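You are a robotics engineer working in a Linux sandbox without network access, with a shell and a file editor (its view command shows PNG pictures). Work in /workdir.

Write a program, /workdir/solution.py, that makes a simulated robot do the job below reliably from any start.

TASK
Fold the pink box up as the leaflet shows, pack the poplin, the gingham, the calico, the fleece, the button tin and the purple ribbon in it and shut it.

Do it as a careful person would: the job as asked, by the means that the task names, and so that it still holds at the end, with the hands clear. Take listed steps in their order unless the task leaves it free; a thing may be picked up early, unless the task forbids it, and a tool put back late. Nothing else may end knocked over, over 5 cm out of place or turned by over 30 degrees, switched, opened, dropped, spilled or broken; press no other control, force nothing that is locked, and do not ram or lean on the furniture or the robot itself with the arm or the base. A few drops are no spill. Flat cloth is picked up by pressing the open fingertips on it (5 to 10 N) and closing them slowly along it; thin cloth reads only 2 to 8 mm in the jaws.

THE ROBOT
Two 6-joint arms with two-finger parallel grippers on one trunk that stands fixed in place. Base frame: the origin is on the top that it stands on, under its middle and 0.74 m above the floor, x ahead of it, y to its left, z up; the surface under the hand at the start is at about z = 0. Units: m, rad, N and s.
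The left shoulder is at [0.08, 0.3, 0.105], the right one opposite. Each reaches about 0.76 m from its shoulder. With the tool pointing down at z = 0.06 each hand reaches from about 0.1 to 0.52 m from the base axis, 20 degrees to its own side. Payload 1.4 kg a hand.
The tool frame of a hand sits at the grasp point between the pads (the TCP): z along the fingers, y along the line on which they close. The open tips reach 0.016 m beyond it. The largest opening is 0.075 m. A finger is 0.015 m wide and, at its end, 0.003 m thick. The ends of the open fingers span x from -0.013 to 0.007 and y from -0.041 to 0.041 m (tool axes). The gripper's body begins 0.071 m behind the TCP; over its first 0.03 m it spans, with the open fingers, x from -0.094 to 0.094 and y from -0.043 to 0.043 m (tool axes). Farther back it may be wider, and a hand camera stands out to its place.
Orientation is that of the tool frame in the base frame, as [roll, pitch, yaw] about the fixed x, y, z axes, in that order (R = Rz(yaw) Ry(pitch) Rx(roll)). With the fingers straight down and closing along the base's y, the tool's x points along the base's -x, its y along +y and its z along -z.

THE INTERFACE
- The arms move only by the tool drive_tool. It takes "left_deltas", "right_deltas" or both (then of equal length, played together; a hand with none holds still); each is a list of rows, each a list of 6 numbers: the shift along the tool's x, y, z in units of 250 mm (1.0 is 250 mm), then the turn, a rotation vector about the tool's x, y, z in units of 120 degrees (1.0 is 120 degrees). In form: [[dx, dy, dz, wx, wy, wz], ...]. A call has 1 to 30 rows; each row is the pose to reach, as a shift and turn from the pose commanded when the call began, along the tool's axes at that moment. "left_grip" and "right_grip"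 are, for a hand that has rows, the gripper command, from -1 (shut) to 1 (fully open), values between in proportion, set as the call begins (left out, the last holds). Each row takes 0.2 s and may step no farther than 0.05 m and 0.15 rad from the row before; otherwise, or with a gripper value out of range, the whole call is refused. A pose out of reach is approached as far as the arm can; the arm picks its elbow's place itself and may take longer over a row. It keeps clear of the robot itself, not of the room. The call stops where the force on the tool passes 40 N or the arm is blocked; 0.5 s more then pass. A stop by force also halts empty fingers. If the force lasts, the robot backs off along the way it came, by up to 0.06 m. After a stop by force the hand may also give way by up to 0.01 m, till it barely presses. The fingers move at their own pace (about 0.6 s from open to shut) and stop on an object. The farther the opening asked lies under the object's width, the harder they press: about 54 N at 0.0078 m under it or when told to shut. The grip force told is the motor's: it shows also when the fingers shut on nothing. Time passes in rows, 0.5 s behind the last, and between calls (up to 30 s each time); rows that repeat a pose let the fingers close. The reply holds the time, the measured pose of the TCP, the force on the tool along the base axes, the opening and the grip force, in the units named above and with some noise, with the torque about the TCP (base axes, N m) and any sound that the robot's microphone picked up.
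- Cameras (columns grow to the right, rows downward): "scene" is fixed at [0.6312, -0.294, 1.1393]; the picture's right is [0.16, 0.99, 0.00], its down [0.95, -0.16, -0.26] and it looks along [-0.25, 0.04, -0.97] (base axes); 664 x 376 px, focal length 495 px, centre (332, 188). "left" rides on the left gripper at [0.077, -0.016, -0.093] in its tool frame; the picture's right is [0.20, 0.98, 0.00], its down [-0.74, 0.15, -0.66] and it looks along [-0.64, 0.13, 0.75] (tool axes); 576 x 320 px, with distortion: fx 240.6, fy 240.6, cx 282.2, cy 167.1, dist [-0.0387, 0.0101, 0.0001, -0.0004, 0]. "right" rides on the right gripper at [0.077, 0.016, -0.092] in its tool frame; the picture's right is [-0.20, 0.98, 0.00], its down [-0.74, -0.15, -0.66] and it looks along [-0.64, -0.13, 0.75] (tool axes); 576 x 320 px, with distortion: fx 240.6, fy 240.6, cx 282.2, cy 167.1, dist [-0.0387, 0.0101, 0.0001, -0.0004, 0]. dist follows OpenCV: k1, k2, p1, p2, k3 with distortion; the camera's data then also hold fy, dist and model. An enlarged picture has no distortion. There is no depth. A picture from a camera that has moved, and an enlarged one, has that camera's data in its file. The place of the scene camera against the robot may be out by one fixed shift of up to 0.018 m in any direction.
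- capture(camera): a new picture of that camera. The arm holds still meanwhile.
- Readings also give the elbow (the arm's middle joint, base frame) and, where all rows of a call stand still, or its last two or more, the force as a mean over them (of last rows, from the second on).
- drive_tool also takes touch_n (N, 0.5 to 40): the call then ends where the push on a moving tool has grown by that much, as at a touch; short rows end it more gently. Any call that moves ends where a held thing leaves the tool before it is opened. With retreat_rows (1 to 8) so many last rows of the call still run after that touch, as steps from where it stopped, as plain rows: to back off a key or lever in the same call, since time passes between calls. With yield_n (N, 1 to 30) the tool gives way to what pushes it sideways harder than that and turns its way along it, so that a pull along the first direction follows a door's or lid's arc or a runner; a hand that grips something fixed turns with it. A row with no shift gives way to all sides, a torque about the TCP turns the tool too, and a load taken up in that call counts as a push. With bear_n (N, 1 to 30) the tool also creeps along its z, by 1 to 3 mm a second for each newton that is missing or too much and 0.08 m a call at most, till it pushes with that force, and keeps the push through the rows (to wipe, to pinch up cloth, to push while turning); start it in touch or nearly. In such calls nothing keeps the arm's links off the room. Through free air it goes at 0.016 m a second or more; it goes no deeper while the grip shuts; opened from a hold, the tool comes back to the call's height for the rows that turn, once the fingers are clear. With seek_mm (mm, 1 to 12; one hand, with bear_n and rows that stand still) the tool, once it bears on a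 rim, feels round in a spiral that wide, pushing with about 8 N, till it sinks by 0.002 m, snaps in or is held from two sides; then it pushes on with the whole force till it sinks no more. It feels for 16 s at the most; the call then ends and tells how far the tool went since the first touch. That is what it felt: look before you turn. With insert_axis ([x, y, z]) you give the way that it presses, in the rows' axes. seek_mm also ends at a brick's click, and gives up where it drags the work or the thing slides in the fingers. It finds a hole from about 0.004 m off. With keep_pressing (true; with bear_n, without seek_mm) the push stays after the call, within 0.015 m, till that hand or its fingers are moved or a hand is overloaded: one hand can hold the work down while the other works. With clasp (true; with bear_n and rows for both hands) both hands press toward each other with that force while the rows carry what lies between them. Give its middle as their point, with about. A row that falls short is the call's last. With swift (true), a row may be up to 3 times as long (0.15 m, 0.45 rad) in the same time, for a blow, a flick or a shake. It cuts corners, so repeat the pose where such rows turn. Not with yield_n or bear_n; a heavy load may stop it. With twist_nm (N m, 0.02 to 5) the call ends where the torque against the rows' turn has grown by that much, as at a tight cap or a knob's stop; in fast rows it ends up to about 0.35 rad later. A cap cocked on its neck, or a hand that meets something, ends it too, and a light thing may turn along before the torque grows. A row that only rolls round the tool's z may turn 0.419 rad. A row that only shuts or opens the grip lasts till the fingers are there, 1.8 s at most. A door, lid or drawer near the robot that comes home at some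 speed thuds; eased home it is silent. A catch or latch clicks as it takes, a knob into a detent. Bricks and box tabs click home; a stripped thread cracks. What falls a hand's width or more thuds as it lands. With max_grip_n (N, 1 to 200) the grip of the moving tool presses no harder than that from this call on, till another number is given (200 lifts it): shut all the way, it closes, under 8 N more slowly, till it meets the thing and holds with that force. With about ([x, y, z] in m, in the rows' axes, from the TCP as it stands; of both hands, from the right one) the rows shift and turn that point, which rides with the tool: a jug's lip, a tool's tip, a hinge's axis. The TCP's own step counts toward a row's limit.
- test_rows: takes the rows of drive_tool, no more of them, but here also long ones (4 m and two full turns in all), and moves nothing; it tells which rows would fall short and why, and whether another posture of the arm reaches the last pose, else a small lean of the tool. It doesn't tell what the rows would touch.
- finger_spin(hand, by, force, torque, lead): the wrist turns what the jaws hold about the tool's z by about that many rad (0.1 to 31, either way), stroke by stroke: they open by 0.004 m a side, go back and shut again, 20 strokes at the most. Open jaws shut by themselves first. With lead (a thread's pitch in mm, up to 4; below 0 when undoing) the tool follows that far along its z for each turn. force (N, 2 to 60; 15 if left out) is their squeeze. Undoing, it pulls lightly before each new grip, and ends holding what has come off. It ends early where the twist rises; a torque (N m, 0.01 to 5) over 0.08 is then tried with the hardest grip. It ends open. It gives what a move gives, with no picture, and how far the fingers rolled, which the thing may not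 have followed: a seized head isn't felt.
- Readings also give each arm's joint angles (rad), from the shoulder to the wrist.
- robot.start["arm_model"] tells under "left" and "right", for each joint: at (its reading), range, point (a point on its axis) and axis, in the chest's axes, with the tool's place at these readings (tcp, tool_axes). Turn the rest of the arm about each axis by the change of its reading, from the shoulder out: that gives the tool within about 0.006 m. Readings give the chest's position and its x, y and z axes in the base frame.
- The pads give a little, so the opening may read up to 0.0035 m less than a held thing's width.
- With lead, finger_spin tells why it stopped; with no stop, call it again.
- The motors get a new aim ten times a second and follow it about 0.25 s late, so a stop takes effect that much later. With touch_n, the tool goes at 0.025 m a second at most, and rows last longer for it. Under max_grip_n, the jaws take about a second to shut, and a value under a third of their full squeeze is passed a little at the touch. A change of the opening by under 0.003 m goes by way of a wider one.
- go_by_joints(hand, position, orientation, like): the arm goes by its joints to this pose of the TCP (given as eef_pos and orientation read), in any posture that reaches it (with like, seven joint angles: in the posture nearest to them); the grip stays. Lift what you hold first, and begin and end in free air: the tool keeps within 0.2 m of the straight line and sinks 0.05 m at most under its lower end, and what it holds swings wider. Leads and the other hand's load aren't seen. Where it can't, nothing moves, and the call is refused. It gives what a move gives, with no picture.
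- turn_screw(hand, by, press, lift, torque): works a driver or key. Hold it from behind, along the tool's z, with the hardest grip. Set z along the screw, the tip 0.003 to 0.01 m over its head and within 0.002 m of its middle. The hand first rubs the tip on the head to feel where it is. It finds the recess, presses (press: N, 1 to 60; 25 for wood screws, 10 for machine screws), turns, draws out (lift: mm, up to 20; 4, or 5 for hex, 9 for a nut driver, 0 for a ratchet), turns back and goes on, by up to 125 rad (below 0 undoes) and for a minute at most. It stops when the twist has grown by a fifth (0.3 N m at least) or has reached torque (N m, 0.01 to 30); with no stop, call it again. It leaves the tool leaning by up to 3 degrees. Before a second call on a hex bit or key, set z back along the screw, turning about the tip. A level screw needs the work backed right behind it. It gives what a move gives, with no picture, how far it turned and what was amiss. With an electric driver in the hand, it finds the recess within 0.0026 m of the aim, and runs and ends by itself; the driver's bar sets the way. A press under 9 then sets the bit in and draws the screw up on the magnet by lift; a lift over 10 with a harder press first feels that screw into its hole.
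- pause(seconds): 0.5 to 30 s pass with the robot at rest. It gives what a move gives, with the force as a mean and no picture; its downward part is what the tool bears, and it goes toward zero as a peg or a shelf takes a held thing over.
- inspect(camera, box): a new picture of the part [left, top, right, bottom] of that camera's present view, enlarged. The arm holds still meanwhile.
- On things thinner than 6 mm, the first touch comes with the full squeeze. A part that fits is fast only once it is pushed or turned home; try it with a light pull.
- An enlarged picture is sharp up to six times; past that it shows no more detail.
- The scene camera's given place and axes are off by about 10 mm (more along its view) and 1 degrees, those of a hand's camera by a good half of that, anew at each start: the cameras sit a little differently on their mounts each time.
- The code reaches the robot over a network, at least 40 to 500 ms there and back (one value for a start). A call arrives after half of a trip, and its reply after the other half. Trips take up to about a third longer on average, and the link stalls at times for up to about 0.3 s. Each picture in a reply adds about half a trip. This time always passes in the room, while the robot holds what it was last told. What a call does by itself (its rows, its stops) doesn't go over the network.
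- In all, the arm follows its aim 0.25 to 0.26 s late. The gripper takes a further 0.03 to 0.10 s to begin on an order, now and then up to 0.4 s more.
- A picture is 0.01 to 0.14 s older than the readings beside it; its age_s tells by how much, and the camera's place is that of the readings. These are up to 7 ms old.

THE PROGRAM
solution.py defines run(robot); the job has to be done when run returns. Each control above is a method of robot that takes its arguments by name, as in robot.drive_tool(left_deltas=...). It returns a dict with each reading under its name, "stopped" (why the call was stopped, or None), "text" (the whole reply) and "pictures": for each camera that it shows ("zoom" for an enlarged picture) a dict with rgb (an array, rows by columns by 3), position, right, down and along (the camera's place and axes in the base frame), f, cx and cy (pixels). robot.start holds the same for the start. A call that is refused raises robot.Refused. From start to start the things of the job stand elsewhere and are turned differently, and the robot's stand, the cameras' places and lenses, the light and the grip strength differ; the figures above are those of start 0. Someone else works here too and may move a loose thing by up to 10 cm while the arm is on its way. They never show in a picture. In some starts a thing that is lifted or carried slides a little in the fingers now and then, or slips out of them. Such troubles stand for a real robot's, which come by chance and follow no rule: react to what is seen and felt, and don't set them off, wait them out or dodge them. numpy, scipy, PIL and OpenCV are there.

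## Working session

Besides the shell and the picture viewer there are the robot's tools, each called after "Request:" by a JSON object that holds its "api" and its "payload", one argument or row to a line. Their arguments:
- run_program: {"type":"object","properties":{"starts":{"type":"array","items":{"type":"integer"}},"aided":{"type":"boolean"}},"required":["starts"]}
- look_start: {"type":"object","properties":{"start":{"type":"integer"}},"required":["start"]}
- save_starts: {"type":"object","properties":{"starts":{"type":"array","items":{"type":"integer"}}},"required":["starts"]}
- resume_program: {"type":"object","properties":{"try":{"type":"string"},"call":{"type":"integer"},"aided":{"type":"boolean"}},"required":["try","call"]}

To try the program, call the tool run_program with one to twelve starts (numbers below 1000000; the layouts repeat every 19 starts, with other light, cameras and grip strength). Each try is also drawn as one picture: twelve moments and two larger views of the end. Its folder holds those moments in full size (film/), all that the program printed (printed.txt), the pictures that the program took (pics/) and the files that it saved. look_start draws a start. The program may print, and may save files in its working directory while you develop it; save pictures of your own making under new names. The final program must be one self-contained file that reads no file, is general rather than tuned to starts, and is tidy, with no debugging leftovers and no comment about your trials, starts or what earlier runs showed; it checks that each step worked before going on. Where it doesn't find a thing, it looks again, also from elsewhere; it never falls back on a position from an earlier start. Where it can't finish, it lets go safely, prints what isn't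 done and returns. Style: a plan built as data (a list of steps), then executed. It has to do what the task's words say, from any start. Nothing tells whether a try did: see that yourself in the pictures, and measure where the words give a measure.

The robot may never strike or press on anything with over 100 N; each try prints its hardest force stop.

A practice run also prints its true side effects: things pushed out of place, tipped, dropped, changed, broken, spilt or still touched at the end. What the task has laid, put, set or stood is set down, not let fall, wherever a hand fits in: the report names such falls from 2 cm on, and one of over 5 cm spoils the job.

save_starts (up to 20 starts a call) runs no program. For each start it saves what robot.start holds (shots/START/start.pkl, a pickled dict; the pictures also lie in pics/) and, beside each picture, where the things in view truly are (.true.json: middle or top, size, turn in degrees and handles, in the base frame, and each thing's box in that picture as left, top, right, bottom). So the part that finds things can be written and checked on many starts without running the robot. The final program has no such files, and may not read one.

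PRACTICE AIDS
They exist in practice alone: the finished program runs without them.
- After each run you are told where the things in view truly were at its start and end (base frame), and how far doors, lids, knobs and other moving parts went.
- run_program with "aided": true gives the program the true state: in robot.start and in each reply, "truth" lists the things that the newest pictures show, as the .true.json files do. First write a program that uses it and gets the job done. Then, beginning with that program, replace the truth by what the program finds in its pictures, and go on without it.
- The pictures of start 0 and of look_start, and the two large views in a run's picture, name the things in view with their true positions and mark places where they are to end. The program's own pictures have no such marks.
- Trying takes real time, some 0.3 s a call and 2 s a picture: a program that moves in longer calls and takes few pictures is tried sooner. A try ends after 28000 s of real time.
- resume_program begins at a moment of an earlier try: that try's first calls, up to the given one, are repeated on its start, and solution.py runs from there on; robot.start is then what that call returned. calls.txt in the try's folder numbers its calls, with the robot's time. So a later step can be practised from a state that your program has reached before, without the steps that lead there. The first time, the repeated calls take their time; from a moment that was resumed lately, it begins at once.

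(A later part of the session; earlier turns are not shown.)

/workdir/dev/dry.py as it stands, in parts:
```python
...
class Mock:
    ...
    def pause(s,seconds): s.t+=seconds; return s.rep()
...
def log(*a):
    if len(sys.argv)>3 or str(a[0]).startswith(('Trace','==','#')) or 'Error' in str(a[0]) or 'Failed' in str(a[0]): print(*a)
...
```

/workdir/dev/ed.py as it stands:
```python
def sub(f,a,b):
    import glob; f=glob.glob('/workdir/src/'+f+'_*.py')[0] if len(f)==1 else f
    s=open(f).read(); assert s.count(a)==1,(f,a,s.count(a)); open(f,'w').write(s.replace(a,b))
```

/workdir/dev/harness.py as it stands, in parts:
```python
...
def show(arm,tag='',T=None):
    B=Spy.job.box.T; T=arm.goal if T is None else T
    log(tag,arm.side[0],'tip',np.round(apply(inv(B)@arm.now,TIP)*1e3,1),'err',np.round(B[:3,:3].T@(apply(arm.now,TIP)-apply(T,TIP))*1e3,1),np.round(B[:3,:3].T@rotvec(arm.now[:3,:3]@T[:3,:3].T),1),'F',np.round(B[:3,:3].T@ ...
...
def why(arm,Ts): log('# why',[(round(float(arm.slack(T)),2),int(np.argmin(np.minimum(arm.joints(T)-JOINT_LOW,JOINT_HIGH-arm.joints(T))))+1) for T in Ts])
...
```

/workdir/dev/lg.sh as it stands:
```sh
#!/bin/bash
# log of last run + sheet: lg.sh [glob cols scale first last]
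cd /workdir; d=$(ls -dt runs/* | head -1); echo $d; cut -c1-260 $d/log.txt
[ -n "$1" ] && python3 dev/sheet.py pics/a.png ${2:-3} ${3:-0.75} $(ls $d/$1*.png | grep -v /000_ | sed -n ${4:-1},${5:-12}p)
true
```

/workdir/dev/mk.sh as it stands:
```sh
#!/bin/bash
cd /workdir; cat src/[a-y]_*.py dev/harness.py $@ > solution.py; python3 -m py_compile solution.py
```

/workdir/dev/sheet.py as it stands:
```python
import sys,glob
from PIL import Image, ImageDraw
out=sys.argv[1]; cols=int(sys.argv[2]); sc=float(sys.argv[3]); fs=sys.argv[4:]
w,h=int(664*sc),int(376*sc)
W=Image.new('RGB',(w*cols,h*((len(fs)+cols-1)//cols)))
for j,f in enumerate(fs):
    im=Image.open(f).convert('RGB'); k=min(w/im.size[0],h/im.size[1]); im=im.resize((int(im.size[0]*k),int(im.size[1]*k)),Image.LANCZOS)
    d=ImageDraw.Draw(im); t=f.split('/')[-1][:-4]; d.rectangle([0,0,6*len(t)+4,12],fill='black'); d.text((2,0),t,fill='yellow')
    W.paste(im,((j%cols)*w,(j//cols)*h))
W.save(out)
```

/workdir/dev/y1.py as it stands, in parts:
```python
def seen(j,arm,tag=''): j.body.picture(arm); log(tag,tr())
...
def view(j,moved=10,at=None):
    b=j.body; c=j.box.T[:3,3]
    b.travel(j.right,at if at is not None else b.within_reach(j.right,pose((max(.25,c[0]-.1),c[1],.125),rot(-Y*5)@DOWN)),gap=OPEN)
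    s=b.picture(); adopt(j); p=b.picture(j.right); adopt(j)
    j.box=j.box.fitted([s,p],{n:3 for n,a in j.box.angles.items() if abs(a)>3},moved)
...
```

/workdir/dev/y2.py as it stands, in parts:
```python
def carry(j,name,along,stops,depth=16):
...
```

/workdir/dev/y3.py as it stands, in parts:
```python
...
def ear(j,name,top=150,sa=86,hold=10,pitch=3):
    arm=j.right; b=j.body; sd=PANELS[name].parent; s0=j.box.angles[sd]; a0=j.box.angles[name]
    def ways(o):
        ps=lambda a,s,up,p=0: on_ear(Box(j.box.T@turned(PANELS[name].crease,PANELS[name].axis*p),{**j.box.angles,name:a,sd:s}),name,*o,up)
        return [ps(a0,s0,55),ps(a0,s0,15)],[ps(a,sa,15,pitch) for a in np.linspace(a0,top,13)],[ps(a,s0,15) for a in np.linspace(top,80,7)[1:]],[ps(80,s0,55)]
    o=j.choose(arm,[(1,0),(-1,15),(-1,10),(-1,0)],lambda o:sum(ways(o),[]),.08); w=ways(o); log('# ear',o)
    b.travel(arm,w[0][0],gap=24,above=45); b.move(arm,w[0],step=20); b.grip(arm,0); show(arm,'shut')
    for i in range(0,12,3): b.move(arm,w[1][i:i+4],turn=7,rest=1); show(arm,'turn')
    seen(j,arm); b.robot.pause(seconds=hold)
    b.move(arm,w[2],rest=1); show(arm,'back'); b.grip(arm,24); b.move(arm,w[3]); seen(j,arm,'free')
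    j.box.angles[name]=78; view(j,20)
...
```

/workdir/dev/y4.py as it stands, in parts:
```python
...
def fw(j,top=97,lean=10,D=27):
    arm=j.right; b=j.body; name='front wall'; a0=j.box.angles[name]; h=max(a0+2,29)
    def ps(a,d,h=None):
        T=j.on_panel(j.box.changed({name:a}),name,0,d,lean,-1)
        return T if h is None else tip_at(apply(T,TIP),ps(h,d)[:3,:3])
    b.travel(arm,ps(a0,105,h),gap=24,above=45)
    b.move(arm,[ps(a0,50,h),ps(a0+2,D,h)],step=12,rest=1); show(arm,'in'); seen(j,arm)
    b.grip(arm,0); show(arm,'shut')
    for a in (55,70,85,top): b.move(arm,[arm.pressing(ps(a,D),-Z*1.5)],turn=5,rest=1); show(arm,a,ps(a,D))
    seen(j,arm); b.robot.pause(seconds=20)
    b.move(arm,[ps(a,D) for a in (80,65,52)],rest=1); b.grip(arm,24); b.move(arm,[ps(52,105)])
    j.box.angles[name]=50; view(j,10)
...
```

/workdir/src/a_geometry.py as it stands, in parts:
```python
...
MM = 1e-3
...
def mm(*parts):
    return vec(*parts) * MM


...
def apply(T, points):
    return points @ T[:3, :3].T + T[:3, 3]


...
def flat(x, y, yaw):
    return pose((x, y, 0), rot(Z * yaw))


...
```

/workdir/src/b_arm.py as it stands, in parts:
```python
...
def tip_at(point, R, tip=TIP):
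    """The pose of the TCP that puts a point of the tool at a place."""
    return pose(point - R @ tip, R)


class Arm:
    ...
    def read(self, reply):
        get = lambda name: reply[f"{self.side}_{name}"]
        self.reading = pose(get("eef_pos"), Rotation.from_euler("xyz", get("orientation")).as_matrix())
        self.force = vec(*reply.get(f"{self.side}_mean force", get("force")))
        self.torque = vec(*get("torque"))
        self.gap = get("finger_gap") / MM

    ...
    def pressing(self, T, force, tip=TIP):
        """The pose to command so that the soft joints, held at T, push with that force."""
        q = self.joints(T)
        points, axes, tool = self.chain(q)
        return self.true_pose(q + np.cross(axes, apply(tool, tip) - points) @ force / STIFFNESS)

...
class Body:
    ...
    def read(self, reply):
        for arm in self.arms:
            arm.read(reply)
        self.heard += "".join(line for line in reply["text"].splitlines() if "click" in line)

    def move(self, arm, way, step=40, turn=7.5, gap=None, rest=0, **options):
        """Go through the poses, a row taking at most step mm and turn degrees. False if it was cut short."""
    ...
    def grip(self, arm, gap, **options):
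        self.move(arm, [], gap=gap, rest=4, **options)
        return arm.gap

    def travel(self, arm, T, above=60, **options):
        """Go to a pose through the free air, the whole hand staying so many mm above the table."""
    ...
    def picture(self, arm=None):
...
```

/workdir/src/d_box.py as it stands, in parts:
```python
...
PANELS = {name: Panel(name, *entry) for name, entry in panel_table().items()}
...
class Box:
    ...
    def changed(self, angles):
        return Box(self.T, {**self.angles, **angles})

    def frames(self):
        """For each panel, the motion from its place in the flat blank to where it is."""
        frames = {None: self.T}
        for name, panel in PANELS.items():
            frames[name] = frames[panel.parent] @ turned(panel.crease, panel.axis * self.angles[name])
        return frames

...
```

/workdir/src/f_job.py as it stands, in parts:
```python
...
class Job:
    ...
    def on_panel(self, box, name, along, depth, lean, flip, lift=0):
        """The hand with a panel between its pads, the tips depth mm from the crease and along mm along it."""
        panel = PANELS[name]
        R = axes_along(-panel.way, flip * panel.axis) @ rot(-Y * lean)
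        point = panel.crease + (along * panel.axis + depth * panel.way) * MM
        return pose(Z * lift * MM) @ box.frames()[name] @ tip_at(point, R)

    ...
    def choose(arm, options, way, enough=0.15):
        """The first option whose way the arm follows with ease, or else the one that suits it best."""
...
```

```bash
cd /workdir && cat > dev/y5.py <<'EOF'
def wt(j,lean=10,th=68,w=78):
    arm=j.right; b=j.body; a0=j.box.angles['front wall']
    ps=lambda a,w,d=2: j.on_panel(j.box.changed({'front wall':a,'wall top':w}),'wall top',0,d,lean,-1)
    why(arm,[ps(a0,0,60),arm.pressing(ps(th,w),-Z*3)])
    b.travel(arm,ps(a0,0,60),gap=24,above=60); b.move(arm,[ps(a0,0)],step=15); b.grip(arm,0); show(arm,'shut')
    for t in (.3,.6,1): b.move(arm,[arm.pressing(ps(th,w*t),-Z*3)],turn=5,rest=1); show(arm,t,ps(th,w*t))
    b.move(arm,[ps(a0,w/2)],turn=5,rest=1); b.grip(arm,24); b.move(arm,[ps(a0,w/2,60)])
    j.box.angles['wall top']=w/2; view(j,10)
def roll(j,lean=5):
    arm=j.right; b=j.body; a0=j.box.angles['front wall']; w0=j.box.angles['wall top']
    def ps(a,w,i,h,g,f,back=False,off=0):
        F=j.box.changed({'front wall':a,'wall top':w,'inner wall':i}).frames()['inner wall']
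        R=j.on_panel(j.box.changed({'front wall':h}),'front wall',0,0,lean,-1)[:3,:3]
        tool=mm(0,-g/2-6,6) if back else mm(0,-g/2-(3 if a+w+i-h<90 else 0),16)
        return arm.pressing(tip_at(apply(F,mm(0,-154 if back else -144,0))+Z*off*MM,R,tool),-Z*f,tool)
    G=50
    b.travel(arm,ps(a0,w0,0,130,G,0,True,20),gap=G,above=90)
    for s in [(a0,w0,0,130,G,0,True),(55,52,0,130,G,2,True),(62,65,0,130,G,3.5,True),(75,75,0,125,G,4.5),(88,82,0,110,G,5),(90,90,10,95,G,6),(90,90,25,90,G,7),(90,90,40,90,36,7),(90,90,60,90,25,5),(90,90,90,90,8,2)]:
        b.move(arm,[ps(*s)],step=8,turn=4,gap=s[4],rest=1); show(arm,s[:6],ps(*s[:5],0,*s[6:])); b.picture(arm)
    b.grip(arm,0); show(arm,'squeezed'); b.grip(arm,24); b.move(arm,[ps(90,90,90,90,8,0,False,50)])
    j.box=j.box.changed({'front wall':90,'wall top':90,'inner wall':90}); view(j)
PLAN=[None]*16+[(fw,91),(wt,),(roll,)]
EOF
dev/mk.sh dev/y[1-5].py && python3 dev/dry.py 028 212
```

```text
== done 16 fw call 232 t 444.7
# why [(0.28, 4), (0.3, 4)]
== done 17 wt call 246 t 465.9
== done 18 roll call 285 t 494.2
```

Request:
{"api": "resume_program", "payload": {
  "try": "028_start15",
  "call": 212,
  "aided": true
}}

```text
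start 15: the program ran to its end; ended at 507 s after 73 calls; force stops 0; side effects: none; picture: runs/029_start15/film.png
truly, at the start (base frame, m): pink box middle [0.313, -0.298, 0.002], turned 84.0 degrees; poplin middle [0.279, 0.215, 0.016], turned -35.0 degrees; gingham middle [0.367, 0.146, 0.016], turned -40.0 degrees; calico middle [0.231, 0.153, 0.016], turned -41.0 degrees; fleece middle [0.32, 0.084, 0.016], turned -36.0 degrees; button tin middle [0.189, 0.087, 0.017], turned -38.0 degrees; purple ribbon middle [0.268, 0.026, 0.017], turned -38.0 degrees; pink box front wall middle [0.404, -0.308, 0.002], turned to -0.0 degrees (shut 90.0, open 0.0); pink box wall top middle [0.426, -0.311, 0.002], turned to -0.0 degrees (shut 90.0, open 0.0); pink box inner wall middle [0.448, -0.313, 0.002], turned to 0.0 degrees (shut 90.0, open 0.0); pink box right front ear middle [0.418, -0.188, 0.002], turned to 0.0 degrees (shut 90.0, open 0.0); pink box left front ear middle [0.391, -0.429, 0.002], turned to 0.0 degrees (shut 90.0, open 0.0); pink box right side middle [0.326, -0.178, 0.002], turned to 0.0 degrees (shut 90.0, open 0.0); pink box left side middle [0.299, -0.418, 0.002], turned to 0.0 degrees (shut 90.0, open 0.0); pink box back wall middle [0.222, -0.288, 0.002], turned to -0.0 degrees (shut 90.0, open 0.0); pink box right back ear middle [0.236, -0.168, 0.002], turned to 0.0 degrees (shut 90.0, open 0.0)
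truly, at the end (base frame, m): pink box middle [0.351, -0.443, 0.002], turned -172.0 degrees; poplin middle [0.279, 0.215, 0.016], turned -35.0 degrees; pink box inside top [0.352, -0.445, 0.003], turned -172.0 degrees; gingham middle [0.367, 0.146, 0.016], turned -40.0 degrees; calico middle [0.231, 0.153, 0.016], turned -41.0 degrees; fleece middle [0.32, 0.084, 0.016], turned -36.0 degrees; button tin middle [0.189, 0.087, 0.017], turned -38.0 degrees; purple ribbon middle [0.268, 0.026, 0.017], turned -38.0 degrees; pink box right front ear middle [0.263, -0.387, 0.023], turned to 88.9 degrees (shut 90.0, open 0.0); pink box inner wall middle [0.339, -0.356, 0.058], turned to 1.5 degrees (shut 90.0, open 0.0); pink box wall top middle [0.338, -0.35, 0.036], turned to 51.5 degrees (shut 90.0, open 0.0); pink box right side middle [0.249, -0.458, 0.021], turned to 84.0 degrees (shut 90.0, open 0.0); pink box front wall middle [0.339, -0.361, 0.017], turned to 53.0 degrees (shut 90.0, open 0.0); pink box left front ear middle [0.42, -0.364, 0.023], turned to 89.3 degrees (shut 90.0, open 0.0); pink box right back ear middle [0.262, -0.548, 0.021], turned to -0.8 degrees (shut 90.0, open 0.0); pink box back wall middle [0.365, -0.534, 0.002], turned to 0.0 degrees (shut 90.0, open 0.0)
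truly, parts that move: pink box front wall turns from 90 (shut) to 0 (open) degrees: -0 at the start, -0 to 91.8 on the way, 53 at the end; pink box wall top turns from 90 (shut) to 0 (open) degrees: -0 at the start, -0 to 90.4 on the way, 51.5 at the end; pink box inner wall turns from 90 (shut) to 0 (open) degrees: 0 at the start, 0 to 9.8 on the way, 1.5 at the end; pink box right front ear turns from 90 (shut) to 0 (open) degrees: 0 at the start, 0 to 93.1 on the way, 88.9 at the end; pink box left front ear turns from 90 (shut) to 0 (open) degrees: 0 at the start, 0 to 117.2 on the way, 89.3 at the end; pink box right side turns from 90 (shut) to 0 (open) degrees: 0 at the start, 0 to 84.1 on the way, 84 at the end; pink box left side turns from 90 (shut) to 0 (open) degrees: 0 at the start, 0 to 92 on the way, 84.3 at the end; pink box back wall turns from 90 (shut) to 0 (open) degrees: -0 at the start, -0.5 to 0.3 on the way, 0 at the end
```

```bash
cd /workdir && dev/lg.sh pics/ 3 0.75 7 18
```

```text
runs/029_start15
resumed 028_start15/state_401.4_0.2515.pkl 401.4
in r tip [  0.5 -95.1  14.2] err [ 0.5 -0.4 -1.4] [ 0.2 -0.3  0.1] F [ 0.4 -1.1 -0.5] M [-0.04  0.01 -0.04] gap 24.2 T[[0.356, -0.372, 0.002] -174.0 0] LS84 RS82 LFE74 RFE83 FW29
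 T[[0.356, -0.372, 0.002] -174.0 0] LS84 LFE74 RFE83 FW29
shut r tip [  0.8 -94.7  15.2] err [ 0.8 -0.1 -0.4] [ 0.3 -0.4  0.2] F [ 0.1 -0.7  0.4] M [-0.01  0.18 -0.1 ] gap 2.3 T[[0.357, -0.373, 0.002] -174.0 0] LS84 LFE75 RFE83 FW30
55 r tip [ -1.5 -86.4  23. ] err [-1.5  0.6 -0.7] [ 0.6  0.1 -0.1] F [-0.6 -0.6 -0.1] M [0.13 0.07 0.02] gap 2.3 T[[0.358, -0.373, 0.002] -174.0 0] LS81 LFE80 RFE83 FW53
70 r tip [ -1.  -79.6  27. ] err [-1.   1.2  0.1] [0.9 0.1 0.1] F [-0.3 -1.   0.7] M [0.15 0.08 0.03] gap 2.3 T[[0.358, -0.374, 0.002] -174.0 0] LS81 LFE84 RFE85 FW68
85 r tip [ -1.  -72.5  28.4] err [-1.   1.5 -0. ] [0.7 0.1 0.1] F [ 0.5 -0.   1.9] M [ 0.15  0.19 -0.03] gap 2.3 T[[0.358, -0.374, 0.002] -174.0 0] LS81 LFE88 RFE88 FW83
91 r tip [ -0.2 -69.8  28.9] err [-0.2  1.3  0.4] [0.8 0.2 0.3] F [-0.7 -0.3  0.5] M [ 0.13 -0.11  0.02] gap 2.3 T[[0.357, -0.374, 0.002] -174.0 0] LS81 LFE89 RFE89 FW89
 T[[0.357, -0.374, 0.002] -174.0 0] LS81 FW89
 fit 231 E[[ 358.8  -375.79   -0.14] -174.1 403] LS83~2 RS83~2 LFE89~3 RFE89~3 FW53 | T[[0.357, -0.375, 0.002] -175.0 0] RS82 LFE89 RFE89 FW51
== done 16 fw call 232 t 448.0
# why [(0.31, 4), (0.3, 4)]
shut r tip [ -2.2 -97.6  34.6] err [-2.2 -1.5  0.2] [-0.2 -0.2  0.1] F [ 0.2 -0.2  0.7] M [ 0.02  0.08 -0.01] gap 2.3 T[[0.358, -0.375, 0.002] -174.0 0] LS81 RS82 LFE89 RFE89 FW50
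0.3 r tip [ -1.1 -81.   42.5] err [-1.1  5.1  2.9] [1.7 0.1 0.3] F [-2.5 -0.3  5.6] M [ 0.21 -0.58  0.04] gap 2.3 T[[0.357, -0.376, 0.002] -174.0 0] LS81 RS82 LFE89 RFE89 FW73 WT11 IW5
0.6 r tip [ -1.5 -76.2  43. ] err [-1.5  9.1  3.5] [ 2.9  0.4 -0.1] F [-1.2  1.5  5.5] M [ 0.17 -0.51  0.22] gap 2.3 T[[0.356, -0.377, 0.002] -175.0 0] LS81 RS82 LFE89 RFE89 FW78 WT27 IW7
1 r tip [ -0.9 -81.6  38.9] err [-0.9  3.   0.2] [ 1.   0.3 -0.1] F [1.7 0.3 4.1] M [ 0.09  0.11 -0.11] gap 2.3 T[[0.356, -0.377, 0.002] -175.0 0] LS81 RS82 LFE89 RFE89 FW66 WT72 IW7
 fit 245 E[[ 357.81 -378.08   -0.04] -174.1 472] LS84~2 RS83~2 LFE89~3 RFE89~3 FW50 WT41~2 | T[[0.357, -0.377, 0.002] -174.0 0] RS82 LFE89 RFE89 FW49 WT36
== done 17 wt call 246 t 470.1
(np.float64(49.814729291700665), np.float64(41.450443617964666), 0, 130, 50, 0) r tip [  -2.  -126.5   88.8] err [-1.2  1.   1.8] [ 0.3  0.  -0.1] F [-0.1 -0.2  0. ] M [-0.   -0.04  0.03] gap 49.9 T[[0.357, -0.377, 0.002] -174.0 0] LS81 RS82 LFE89 RFE89 FW49 W
(55, 52, 0, 130, 50, 2) r tip [  -0.7 -115.6   88. ] err [ 0.2 -2.8  0.4] [-0.2 -0.3 -0.2] F [ 2.  -0.9  0.7] M [-0.01  0.02 -0.06] gap 49.9 T[[0.357, -0.386, 0.002] -174.0 0] LS81 LFE89 RFE89 FW48 WT39
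(62, 65, 0, 130, 50, 3.5) r tip [ -1.5 -99.9  86.1] err [-0.6 -4.8  2.3] [-0.6 -0.6 -0.6] F [ 1.  -0.9  4.2] M [0.04 0.02 0.02] gap 49.7 T[[0.357, -0.386, 0.002] -174.0 0] LS81 LFE89 RFE89 FW48 WT55 IW5
(75, 75, 0, 125, 50, 4.5) r tip [ -1.4 -79.6  75.9] err [-1.4 -3.1  2.6] [-0.8 -0.1 -0.4] F [ 0.2 -0.4  4.7] M [ 0.02 -0.   -0.  ] gap 49.9 T[[0.357, -0.386, 0.002] -174.0 0] LS81 LFE89 RFE89 FW56 IW8
(88, 82, 0, 110, 50, 5) r tip [ -1.4 -68.4  58.3] err [-1.4 -1.7  1. ] [-0.7 -0.1 -0.7] F [0.2 0.6 5.4] M [ 0.09 -0.02  0.04] gap 49.9 T[[0.357, -0.386, 0.002] -174.0 0] LS81 LFE95 RFE93 FW77 WT79 IW9
(90, 90, 10, 95, 50, 6) r tip [ -1.3 -59.8  43.7] err [-1.3  3.4  4.2] [ 0.8  0.5 -0.4] F [1.4 0.6 6.6] M [ 0.19 -0.06 -0.03] gap 49.9 T[[0.357, -0.386, 0.002] -174.0 0] LS87 LFE116 FW92 WT79 IW9
(90, 90, 25, 90, 50, 7) r tip [ -1.2 -60.4  39.3] err [-1.2  4.7  8.7] [ 1.5  0.7 -0.2] F [-0.4  0.7 11.4] M [ 0.27 -0.13 -0.  ] gap 49.9 T[[0.357, -0.386, 0.002] -174.0 0] LS88 LFE116 FW92 WT82 IW10
(90, 90, 40, 90, 36, 7) r tip [ -0.4 -56.9  36.9] err [-0.5  4.6 12.5] [ 1.6  0.7 -0.3] F [-0.4 -0.2 13.7] M [ 0.29 -0.11 -0.01] gap 36.1 T[[0.356, -0.381, 0.002] -174.0 0] LS91 LFE117 FW92 WT86 IW10
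(90, 90, 60, 90, 25, 5) r tip [ -0.7 -55.4  36.5] err [-0.7  7.4 18.4] [ 2.5  1.  -0.1] F [ 0.5  1.2 17.2] M [ 0.15 -0.06  0.03] gap 26.9 T[[0.356, -0.381, 0.002] -174.0 0] LS92 LFE116 FW90 WT88 IW10
(90, 90, 90, 90, 8, 2) r tip [ -1.4 -59.4  39. ] err [-1.5  8.1 25.3] [2.8 1.5 0.4] F [ 2.  -0.2 17. ] M [ 0.14 -0.05 -0.01] gap 9.4 T[[0.357, -0.382, 0.002] -174.0 0] LS91 LFE111 FW91 WT90 IW3
squeezed r tip [  1.  -74.2  15.6] err [-0.5 -6.4  5. ] [-1.2  0.2 -0.3] F [ 1.1 -1.4 13.4] M [-0.   -0.04 -0.01] gap 0.0 T[[0.357, -0.401, 0.002] -175.0 0] LS84 LFE89 FW55 WT55
 fit 284 E[[ 353.11 -444.25    0.03] -171.3 546] LS86~2 RS86~2 LFE89~3 RFE89~3 FW56 WT48~2 | T[[0.351, -0.443, 0.002] -172.0 0] RS84 LFE89 RFE89 FW53 WT52
== done 18 roll call 285 t 506.8
```

View /workdir/pics/a.png

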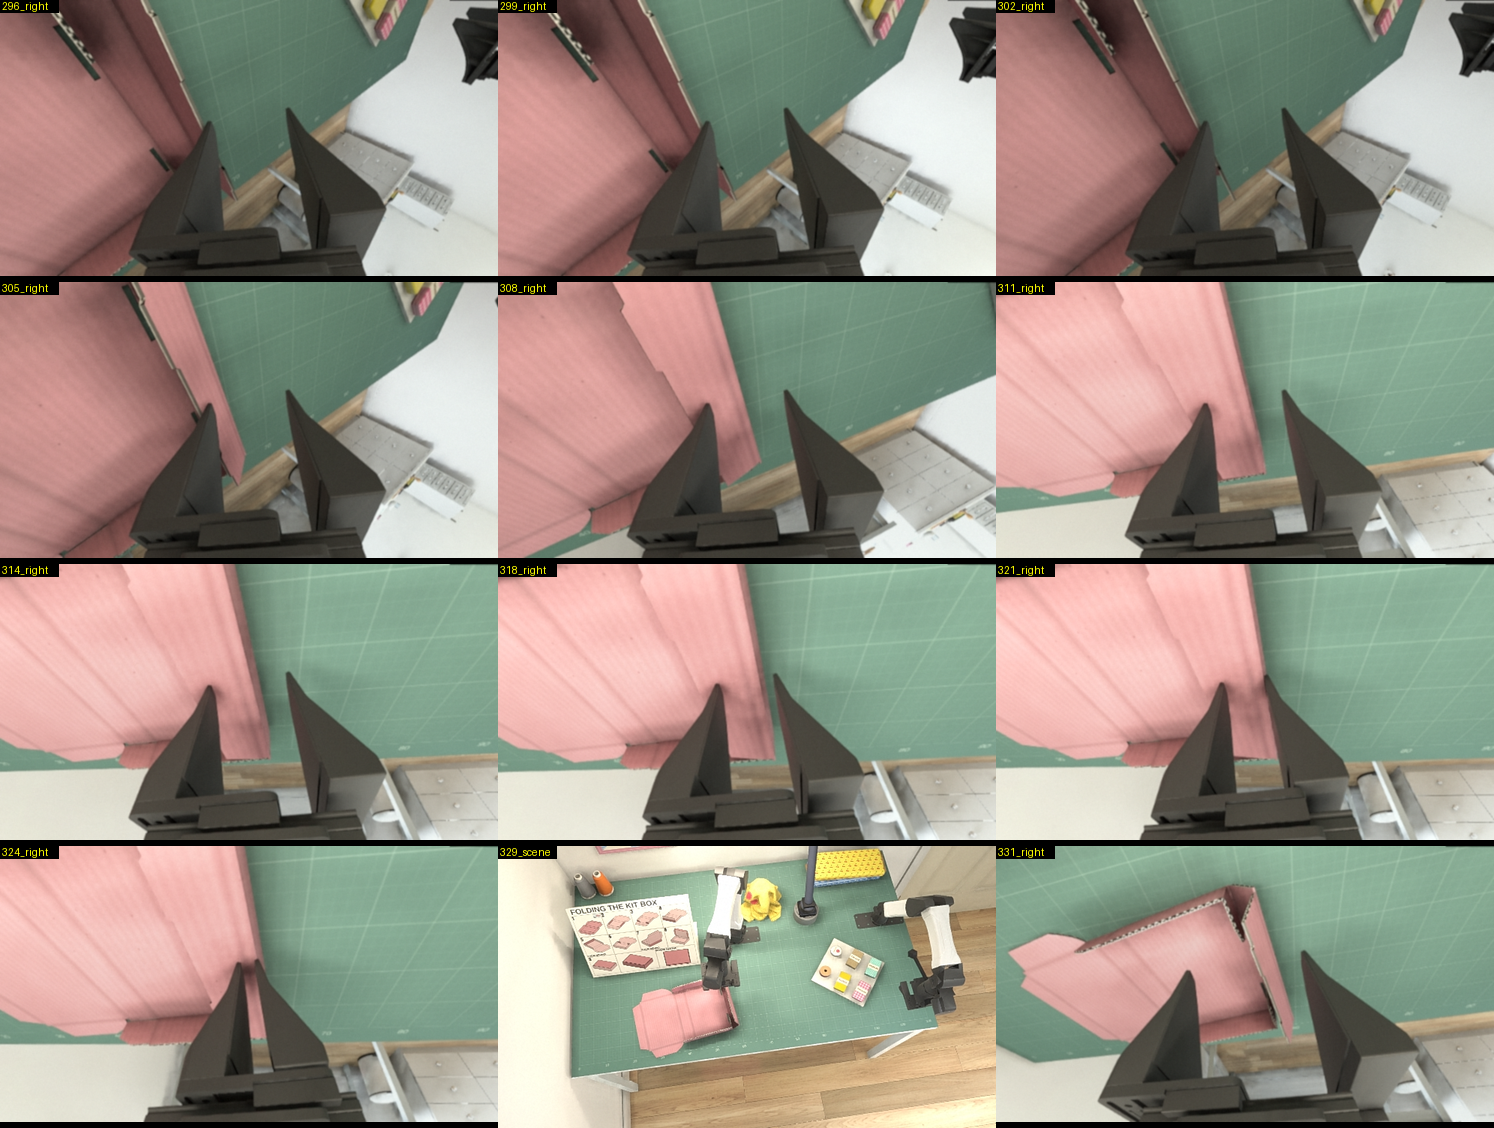

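```bash
cd /workdir && python3 - <<'EOF'
exec(open('dev/ed.py').read())
sub('dev/y5.py',"[(a0,w0,0,130,G,0,True),(55,52,0,130,G,2,True),(62,65,0,130,G,3.5,True),(75,75,0,125,G,4.5),(88,82,0,110,G,5),(90,90,10,95,G,6)",
 "[(a0,w0,0,130,G,0,True,-3),(a0,48,0,130,G,2.5,True),(58,58,3,130,G,4,True),(75,58,5,130,G,4,True),(90,58,5,120,G,4),(90,72,8,110,G,5),(90,90,10,95,G,6)")
sub('dev/y5.py',"show(arm,s[:6],ps(*s[:5],0,*s[6:]))","show(arm,np.int32(s[:6]),ps(*s[:5],0,*s[6:]))")
sub('dev/y3.py',"for i in range(0,12,3): b.move(arm,w[1][i:i+4],turn=7,rest=1); show(arm,'turn')\n    seen(j,arm);","b.move(arm,w[1],turn=7,rest=1); show(arm,'turn');")
sub('dev/y3.py',"; seen(j,arm,'free')","")
sub('dev/y4.py',"for a in (55,70,85,top): b.move(arm,[arm.pressing(ps(a,D),-Z*1.5)],turn=5,rest=1); show(arm,a,ps(a,D))\n    seen(j,arm);","b.move(arm,[arm.pressing(ps(a,D),-Z*1.5) for a in (40,55,70,85,top)],turn=5,rest=1); show(arm,top,ps(top,D));")
sub('dev/y4.py',"show(arm,'in'); seen(j,arm)","show(arm,'in')")
EOF
cat > dev/y6.py <<'EOF'
def press_side(j,name,top=154,along=0):
    arm=j.right; b=j.body; s=PANELS[name].axis[1]; a0=j.box.angles[name]
    ps=lambda l,a,d,lift=0: j.on_panel(j.box.changed({name:a}),name,along,d,l,s,lift)
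    ways=lambda l:([ps(l,a0,55),ps(l,a0,19)],[arm.pressing(ps(l,a,19),-Z*1) for a in np.linspace(a0,top,8)],[ps(l,a,19) for a in np.linspace(top,92,6)[1:]],[ps(l,92,55)])
    l=j.choose(arm,range(0,20,2),lambda l:sum(ways(l),[])); w=ways(l); log('# lean',l)
    b.travel(arm,w[0][0],gap=24,above=50); b.move(arm,w[0],step=20); b.grip(arm,0)
    b.move(arm,w[1],rest=1); show(arm,'over'); b.robot.pause(seconds=15); b.move(arm,w[2],rest=1); b.grip(arm,24); b.move(arm,w[3])
    j.box.angles[name]=89; view(j)
PLAN=[None]*12+[(press_side,'left side'),(press_side,'right side'),(carry,'right side',-40,[flat(.48,-.33,100),flat(.46,-.35,150),flat(.35,-.36,176)]),(ear,'right front ear',138,88),(ear,'left front ear',138,88),(prebend,),(fw,91),(wt,10,75,66),(roll,)]
EOF
dev/mk.sh dev/y[1-6].py && python3 dev/dry.py 023 148
```

```text
# lean 0
== done 12 press_side call 161 t 299.4
# lean 0
== done 13 press_side call 174 t 331.6
# carry (0, -1)
== done 14 carry call 185 t 350.5
# ear (1, 0)
== done 15 ear call 198 t 382.7
# ear (-1, 15)
== done 16 ear call 211 t 416.3
== done 17 prebend call 224 t 446.1
Trace move:raise Failed(f"a place is out of the {arm.side} arm's reach") < travel:if not self.move(arm, thin_out(arm.goal, way + [T]), **options): < fw:b.travel(arm,ps(a0,105,h),gap=24,above=45) 
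 Failed: a place is out of the right arm's reach
```

```bash
cd /workdir && sed -i 's/flat(.35,-.36,176)/flat(.35,-.375,180)/' dev/y6.py && dev/mk.sh dev/y[1-6].py && python3 dev/dry.py 023 148 | tail -4
```

```text
== done 16 ear call 211 t 416.9
== done 17 prebend call 224 t 446.5
Trace move:raise Failed(f"a place is out of the {arm.side} arm's reach") < travel:if not self.move(arm, thin_out(arm.goal, way + [T]), **options): < fw:b.travel(arm,ps(a0,105,h),gap=24,above=45) 
 Failed: a place is out of the right arm's reach
```

Request:
{"api": "resume_program", "payload": {
  "try": "023_start15",
  "call": 148,
  "aided": true
}}

```text
start 15: the program ran to its end; ended at 431 s after 66 calls; force stops 0; side effects: kit box left front ear is still touched; picture: runs/030_start15/film.png
truly, at the start (base frame, m): pink box middle [0.313, -0.298, 0.002], turned 84.0 degrees; poplin middle [0.279, 0.215, 0.016], turned -35.0 degrees; gingham middle [0.367, 0.146, 0.016], turned -40.0 degrees; calico middle [0.231, 0.153, 0.016], turned -41.0 degrees; fleece middle [0.32, 0.084, 0.016], turned -36.0 degrees; button tin middle [0.189, 0.087, 0.017], turned -38.0 degrees; purple ribbon middle [0.268, 0.026, 0.017], turned -38.0 degrees; pink box front wall middle [0.404, -0.308, 0.002], turned to -0.0 degrees (shut 90.0, open 0.0); pink box wall top middle [0.426, -0.311, 0.002], turned to -0.0 degrees (shut 90.0, open 0.0); pink box inner wall middle [0.448, -0.313, 0.002], turned to 0.0 degrees (shut 90.0, open 0.0); pink box right front ear middle [0.418, -0.188, 0.002], turned to 0.0 degrees (shut 90.0, open 0.0); pink box left front ear middle [0.391, -0.429, 0.002], turned to 0.0 degrees (shut 90.0, open 0.0); pink box right side middle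 [0.326, -0.178, 0.002], turned to 0.0 degrees (shut 90.0, open 0.0); pink box left side middle [0.299, -0.418, 0.002], turned to 0.0 degrees (shut 90.0, open 0.0); pink box back wall middle [0.222, -0.288, 0.002], turned to -0.0 degrees (shut 90.0, open 0.0); pink box right back ear middle [0.236, -0.168, 0.002], turned to 0.0 degrees (shut 90.0, open 0.0)
truly, at the end (base frame, m): pink box middle [0.345, -0.369, 0.002], turned 165.0 degrees; poplin middle [0.279, 0.215, 0.016], turned -35.0 degrees; pink box inside top [0.344, -0.371, 0.003], turned 165.0 degrees; gingham middle [0.367, 0.146, 0.016], turned -40.0 degrees; calico middle [0.231, 0.153, 0.016], turned -41.0 degrees; fleece middle [0.32, 0.084, 0.016], turned -36.0 degrees; button tin middle [0.189, 0.087, 0.017], turned -38.0 degrees; purple ribbon middle [0.268, 0.026, 0.017], turned -38.0 degrees; pink box left front ear middle [0.444, -0.311, 0.02], turned to 55.4 degrees (shut 90.0, open 0.0); pink box front wall middle [0.368, -0.281, 0.002], turned to 0.0 degrees (shut 90.0, open 0.0); pink box wall top middle [0.374, -0.259, 0.002], turned to 0.6 degrees (shut 90.0, open 0.0); pink box inner wall middle [0.38, -0.237, 0.002], turned to 0.0 degrees (shut 90.0, open 0.0); pink box left side middle [0.442, -0.395, 0.021], turned to 92.8 degrees (shut 90.0, open 0.0); pink box right side middle [0.246, -0.343, 0.021], turned to 89.5 degrees (shut 90.0, open 0.0); pink box left back ear middle [0.426, -0.483, 0.021], turned to -19.5 degrees (shut 90.0, open 0.0); pink box back wall middle [0.321, -0.457, 0.002], turned to -0.2 degrees (shut 90.0, open 0.0)
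truly, parts that move: pink box front wall turns from 90 (shut) to 0 (open) degrees: -0 at the start, -0 to 3.2 on the way, 0 at the end; pink box wall top turns from 90 (shut) to 0 (open) degrees: -0 at the start, -0 to 0.6 on the way, 0.6 at the end; pink box inner wall turns from 90 (shut) to 0 (open) degrees: 0 at the start, 0 to 0 on the way, 0 at the end; pink box right front ear turns from 90 (shut) to 0 (open) degrees: 0 at the start, -35.6 to 137.5 on the way, 77.8 at the end; pink box left front ear turns from 90 (shut) to 0 (open) degrees: 0 at the start, -37.6 to 97.9 on the way, 55.4 at the end; pink box right side turns from 90 (shut) to 0 (open) degrees: 0 at the start, 0 to 149.8 on the way, 89.5 at the end; pink box left side turns from 90 (shut) to 0 (open) degrees: 0 at the start, 0 to 150.2 on the way, 92.8 at the end; pink box back wall turns from 90 (shut) to 0 (open) degrees: -0 at the start, -1.4 to 0.8 on the way, -0.2 at the end
```

```bash
cd /workdir && dev/lg.sh pics/ 3 0.75 19 30
```

```text
runs/030_start15
resumed 023_start15/state_267.0_0.3121.pkl 267.0
# lean 0
over r tip [-84.   -0.8  16.5] err [-0.9 -1.1 11.1] [-0.4 -1.2 -0.2] F [-0.8  1.1  5.4] M [-0.07 -0.76 -0.05] gap 3.7 T[[0.413, -0.331, 0.003] 89.0 1] LS144 RS82 LFE-12 LBE-12
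 fit 160 E[[ 413.28 -330.59    0.19] 90.0 356] LS94 RS86 LBE-18 | T[[0.412, -0.329, 0.002] 90.0 0] LS90 RS82 LBE-20
== done 12 press_side call 161 t 301.5
# lean 0
over r tip [82.7 -0.  18. ] err [-0.3 -0.3 12.6] [0.1 1.  0.2] F [ 0.6 -0.4  3.9] M [-0.01  0.74  0.02] gap 3.7 T[[0.412, -0.33, 0.004] 90.0 2] LS90 RS144 RFE-13 RBE-13
 fit 173 E[[ 412.68 -331.94    0.22] 89.8 381] LS93 RS94 LBE-18 RBE-16 | T[[0.411, -0.33, 0.002] 89.0 0] LS90 RS90 LBE-20 RBE-18
== done 13 press_side call 174 t 335.9
# carry (0, -1)
shut r tip [98.6 41.  20.2] err [-1.8  1.   2.7] [ 0.   0.1 -0.1] F [-0.3  0.6  0.1] M [-0.02 -0.01 -0.01] gap 2.1 T[[0.411, -0.333, 0.002] 89.0 0] RS94 RFE-18 RBE-18
 fit 184 E[[ 353.49 -373.42   -0.01] -180.0 463] LS93 RS90~2 RFE-19 LBE-19~2 RBE-18 | T[[0.352, -0.372, 0.002] 180.0 0] RS90 RFE-18 RBE-18
== done 14 carry call 185 t 356.6
# ear (1, 0)
shut r tip [ 113.6 -102.6   17.8] err [0.3 0.6 1.3] [-0.2  0.1 -0.1] F [-0.4 -0.3  1.3] M [-0.03  0.07 -0.01] gap 2.1 T[[0.352, -0.372, 0.002] 180.0 0] RS90 LFE-19 RFE-18 RBE-18
turn r tip [ 76.2 -35.1  19.6] err [-1.   4.8  3.7] [1.9 0.1 0.3] F [0.2 0.  3.1] M [ 0.36 -0.01  0.03] gap 2.1 T[[0.353, -0.377, 0.002] 180.0 1] LS90 RS89 RFE137 RBE-18
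back r tip [ 64.9 -74.5  17.3] err [-0.1  0.1  0.8] [ 0.  -0.1 -0.4] F [ 0.7  0.5 -0.6] M [-0.01  0.04 -0.01] gap 2.1 T[[0.349, -0.376, 0.002] 177.0 0] RS90 LFE-19 RFE78 RBE-18
 fit 197 E[[ 350.96 -377.84    0.03] 177.4 461] LS92 RS90~3 RFE78~3 LBE-20~3 RBE-18 | T[[0.349, -0.376, 0.002] 177.0 0] RS90 RFE78 RBE-18
== done 15 ear call 198 t 390.3
# ear (-1, 15)
shut r tip [-102.5 -105.8   24.6] err [-1.7 -0.6  8.1] [-0.5  0.7 -0. ] F [ 0.2 -0.4  3.7] M [-0.04 -0.03  0.  ] gap 2.1 T[[0.354, -0.383, 0.006] -180.0 3] LS91 LFE-4 RFE78 FW3 LBE-20
turn r tip [-72.7 -35.5  24.9] err [4.6 4.4 9. ] [ 1.8 -0.6 -0.9] F [ 2.7 -0.6  4. ] M [ 0.16  0.12 -0.09] gap 2.1 T[[0.409, -0.432, 0.002] -145.0 0] LS92 LFE98 RFE78 LBE-20
back r tip [-64.9 -67.9  24.8] err [-0.4  6.8  9.8] [1.3 0.7 0.4] F [1.7 0.4 3.1] M [-0.05 -0.11  0.05] gap 2.1 T[[0.341, -0.362, 0.002] 166.0 0] LS92 LFE92 RFE78 LBE-20
 fit 210 E[[ 341.91 -364.22    0.03] 166.2 456] LS91 RS90~2 LFE78~3 RFE78~3 LBE-20~2 RBE-18 | T[[0.34, -0.363, 0.002] 166.0 0] RS90 RFE78 RBE-18
== done 16 ear call 211 t 425.9
shut r tip [-70.9 -80.5  31. ] err [-5.8 -4.5 18.2] [-1.   2.1  0.3] F [ 0.4 -0.5  7. ] M [ 0.01 -0.02 -0.02] gap 0.0 T[[0.345, -0.369, 0.002] 165.0 0] LS93 RS90 LFE55 RFE78 LBE-20
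Trace move:raise Failed(f"a place is out of the {arm.side} arm's reach") < prebend:b.move(arm,[arm.pressing(ps(92,88,12,p),-Z*3*min(1,p/25)) for p in (5, 
 <run_path>.Failed: a place is out of the right arm's reachTraceback (most recent call last):
    fh = fp.fileno()
         ^^^^^^^^^
AttributeError: '_idat' object has no attribute 'fileno'

During handling of the above exception, another exception occurred:

Traceback (most recent call last):
  File "/workdir/dev/sheet.py", line 10, in <module>
    W.save(out)
    ~~~~~~^^^^^
ValueError: cannot write empty image
```

```bash
cd /workdir && python3 - <<'EOF'
exec(open('dev/ed.py').read())
sub('dev/y6.py',"(ear,'left front ear',138,88),(prebend,)","(lambda j:(j.box.angles.update({'left front ear':-19}),ear(j,'left front ear',138,88),carry(j,'left side',0,[flat(.35,-.385,183)])),),(prebend,)")
EOF
dev/mk.sh dev/y[1-6].py && python3 dev/dry.py 030 198 | tail -4
```

```text
== done 18 fw call 247 t 510.1
# why [(0.27, 4), (0.36, 4)]
== done 19 wt call 261 t 531.3
== done 20 roll call 303 t 561.2
```

Request:
{"api": "resume_program", "payload": {
  "try": "030_start15",
  "call": 198,
  "aided": true
}}

```text
start 15: the program ran to its end; ended at 577 s after 105 calls; force stops 0; side effects: none; picture: runs/031_start15/film.png
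truly, at the start (base frame, m): pink box middle [0.313, -0.298, 0.002], turned 84.0 degrees; poplin middle [0.279, 0.215, 0.016], turned -35.0 degrees; gingham middle [0.367, 0.146, 0.016], turned -40.0 degrees; calico middle [0.231, 0.153, 0.016], turned -41.0 degrees; fleece middle [0.32, 0.084, 0.016], turned -36.0 degrees; button tin middle [0.189, 0.087, 0.017], turned -38.0 degrees; purple ribbon middle [0.268, 0.026, 0.017], turned -38.0 degrees; pink box front wall middle [0.404, -0.308, 0.002], turned to -0.0 degrees (shut 90.0, open 0.0); pink box wall top middle [0.426, -0.311, 0.002], turned to -0.0 degrees (shut 90.0, open 0.0); pink box inner wall middle [0.448, -0.313, 0.002], turned to 0.0 degrees (shut 90.0, open 0.0); pink box right front ear middle [0.418, -0.188, 0.002], turned to 0.0 degrees (shut 90.0, open 0.0); pink box left front ear middle [0.391, -0.429, 0.002], turned to 0.0 degrees (shut 90.0, open 0.0); pink box right side middle [0.326, -0.178, 0.002], turned to 0.0 degrees (shut 90.0, open 0.0); pink box left side middle [0.299, -0.418, 0.002], turned to 0.0 degrees (shut 90.0, open 0.0); pink box back wall middle [0.222, -0.288, 0.002], turned to -0.0 degrees (shut 90.0, open 0.0); pink box right back ear middle [0.236, -0.168, 0.002], turned to 0.0 degrees (shut 90.0, open 0.0)
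truly, at the end (base frame, m): pink box middle [0.364, -0.496, 0.002], turned -172.0 degrees; poplin middle [0.279, 0.215, 0.016], turned -35.0 degrees; pink box inside top [0.364, -0.497, 0.003], turned -172.0 degrees; gingham middle [0.367, 0.146, 0.016], turned -40.0 degrees; calico middle [0.231, 0.153, 0.016], turned -41.0 degrees; fleece middle [0.32, 0.084, 0.016], turned -36.0 degrees; button tin middle [0.189, 0.087, 0.017], turned -38.0 degrees; purple ribbon middle [0.268, 0.026, 0.017], turned -38.0 degrees; pink box right front ear middle [0.274, -0.436, 0.024], turned to 81.4 degrees (shut 90.0, open 0.0); pink box inner wall middle [0.347, -0.381, 0.048], turned to -0.8 degrees (shut 90.0, open 0.0); pink box wall top middle [0.349, -0.393, 0.03], turned to 16.5 degrees (shut 90.0, open 0.0); pink box front wall middle [0.351, -0.41, 0.014], turned to 40.3 degrees (shut 90.0, open 0.0); pink box right side middle [0.261, -0.511, 0.021], turned to 82.9 degrees (shut 90.0, open 0.0); pink box left front ear middle [0.433, -0.413, 0.023], turned to 81.7 degrees (shut 90.0, open 0.0); pink box right back ear middle [0.267, -0.6, 0.02], turned to -18.1 degrees (shut 90.0, open 0.0); goods board middle [0.276, 0.119, 0.004], turned -38.0 degrees
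truly, parts that move: pink box front wall turns from 90 (shut) to 0 (open) degrees: -0 at the start, -0 to 89.9 on the way, 40.3 at the end; pink box wall top turns from 90 (shut) to 0 (open) degrees: -0 at the start, -0 to 47.4 on the way, 16.5 at the end; pink box inner wall turns from 90 (shut) to 0 (open) degrees: 0 at the start, -0.8 to 5.5 on the way, -0.8 at the end; pink box right front ear turns from 90 (shut) to 0 (open) degrees: 0 at the start, -35.6 to 137.5 on the way, 81.4 at the end; pink box left front ear turns from 90 (shut) to 0 (open) degrees: 0 at the start, -37.6 to 138 on the way, 81.7 at the end; pink box right side turns from 90 (shut) to 0 (open) degrees: 0 at the start, 0 to 149.8 on the way, 82.9 at the end; pink box left side turns from 90 (shut) to 0 (open) degrees: 0 at the start, 0 to 150.2 on the way, 83.6 at the end; pink box back wall turns from 90 (shut) to 0 (open) degrees: -0 at the start, -0.6 to 1.4 on the way, -0.2 at the end
```

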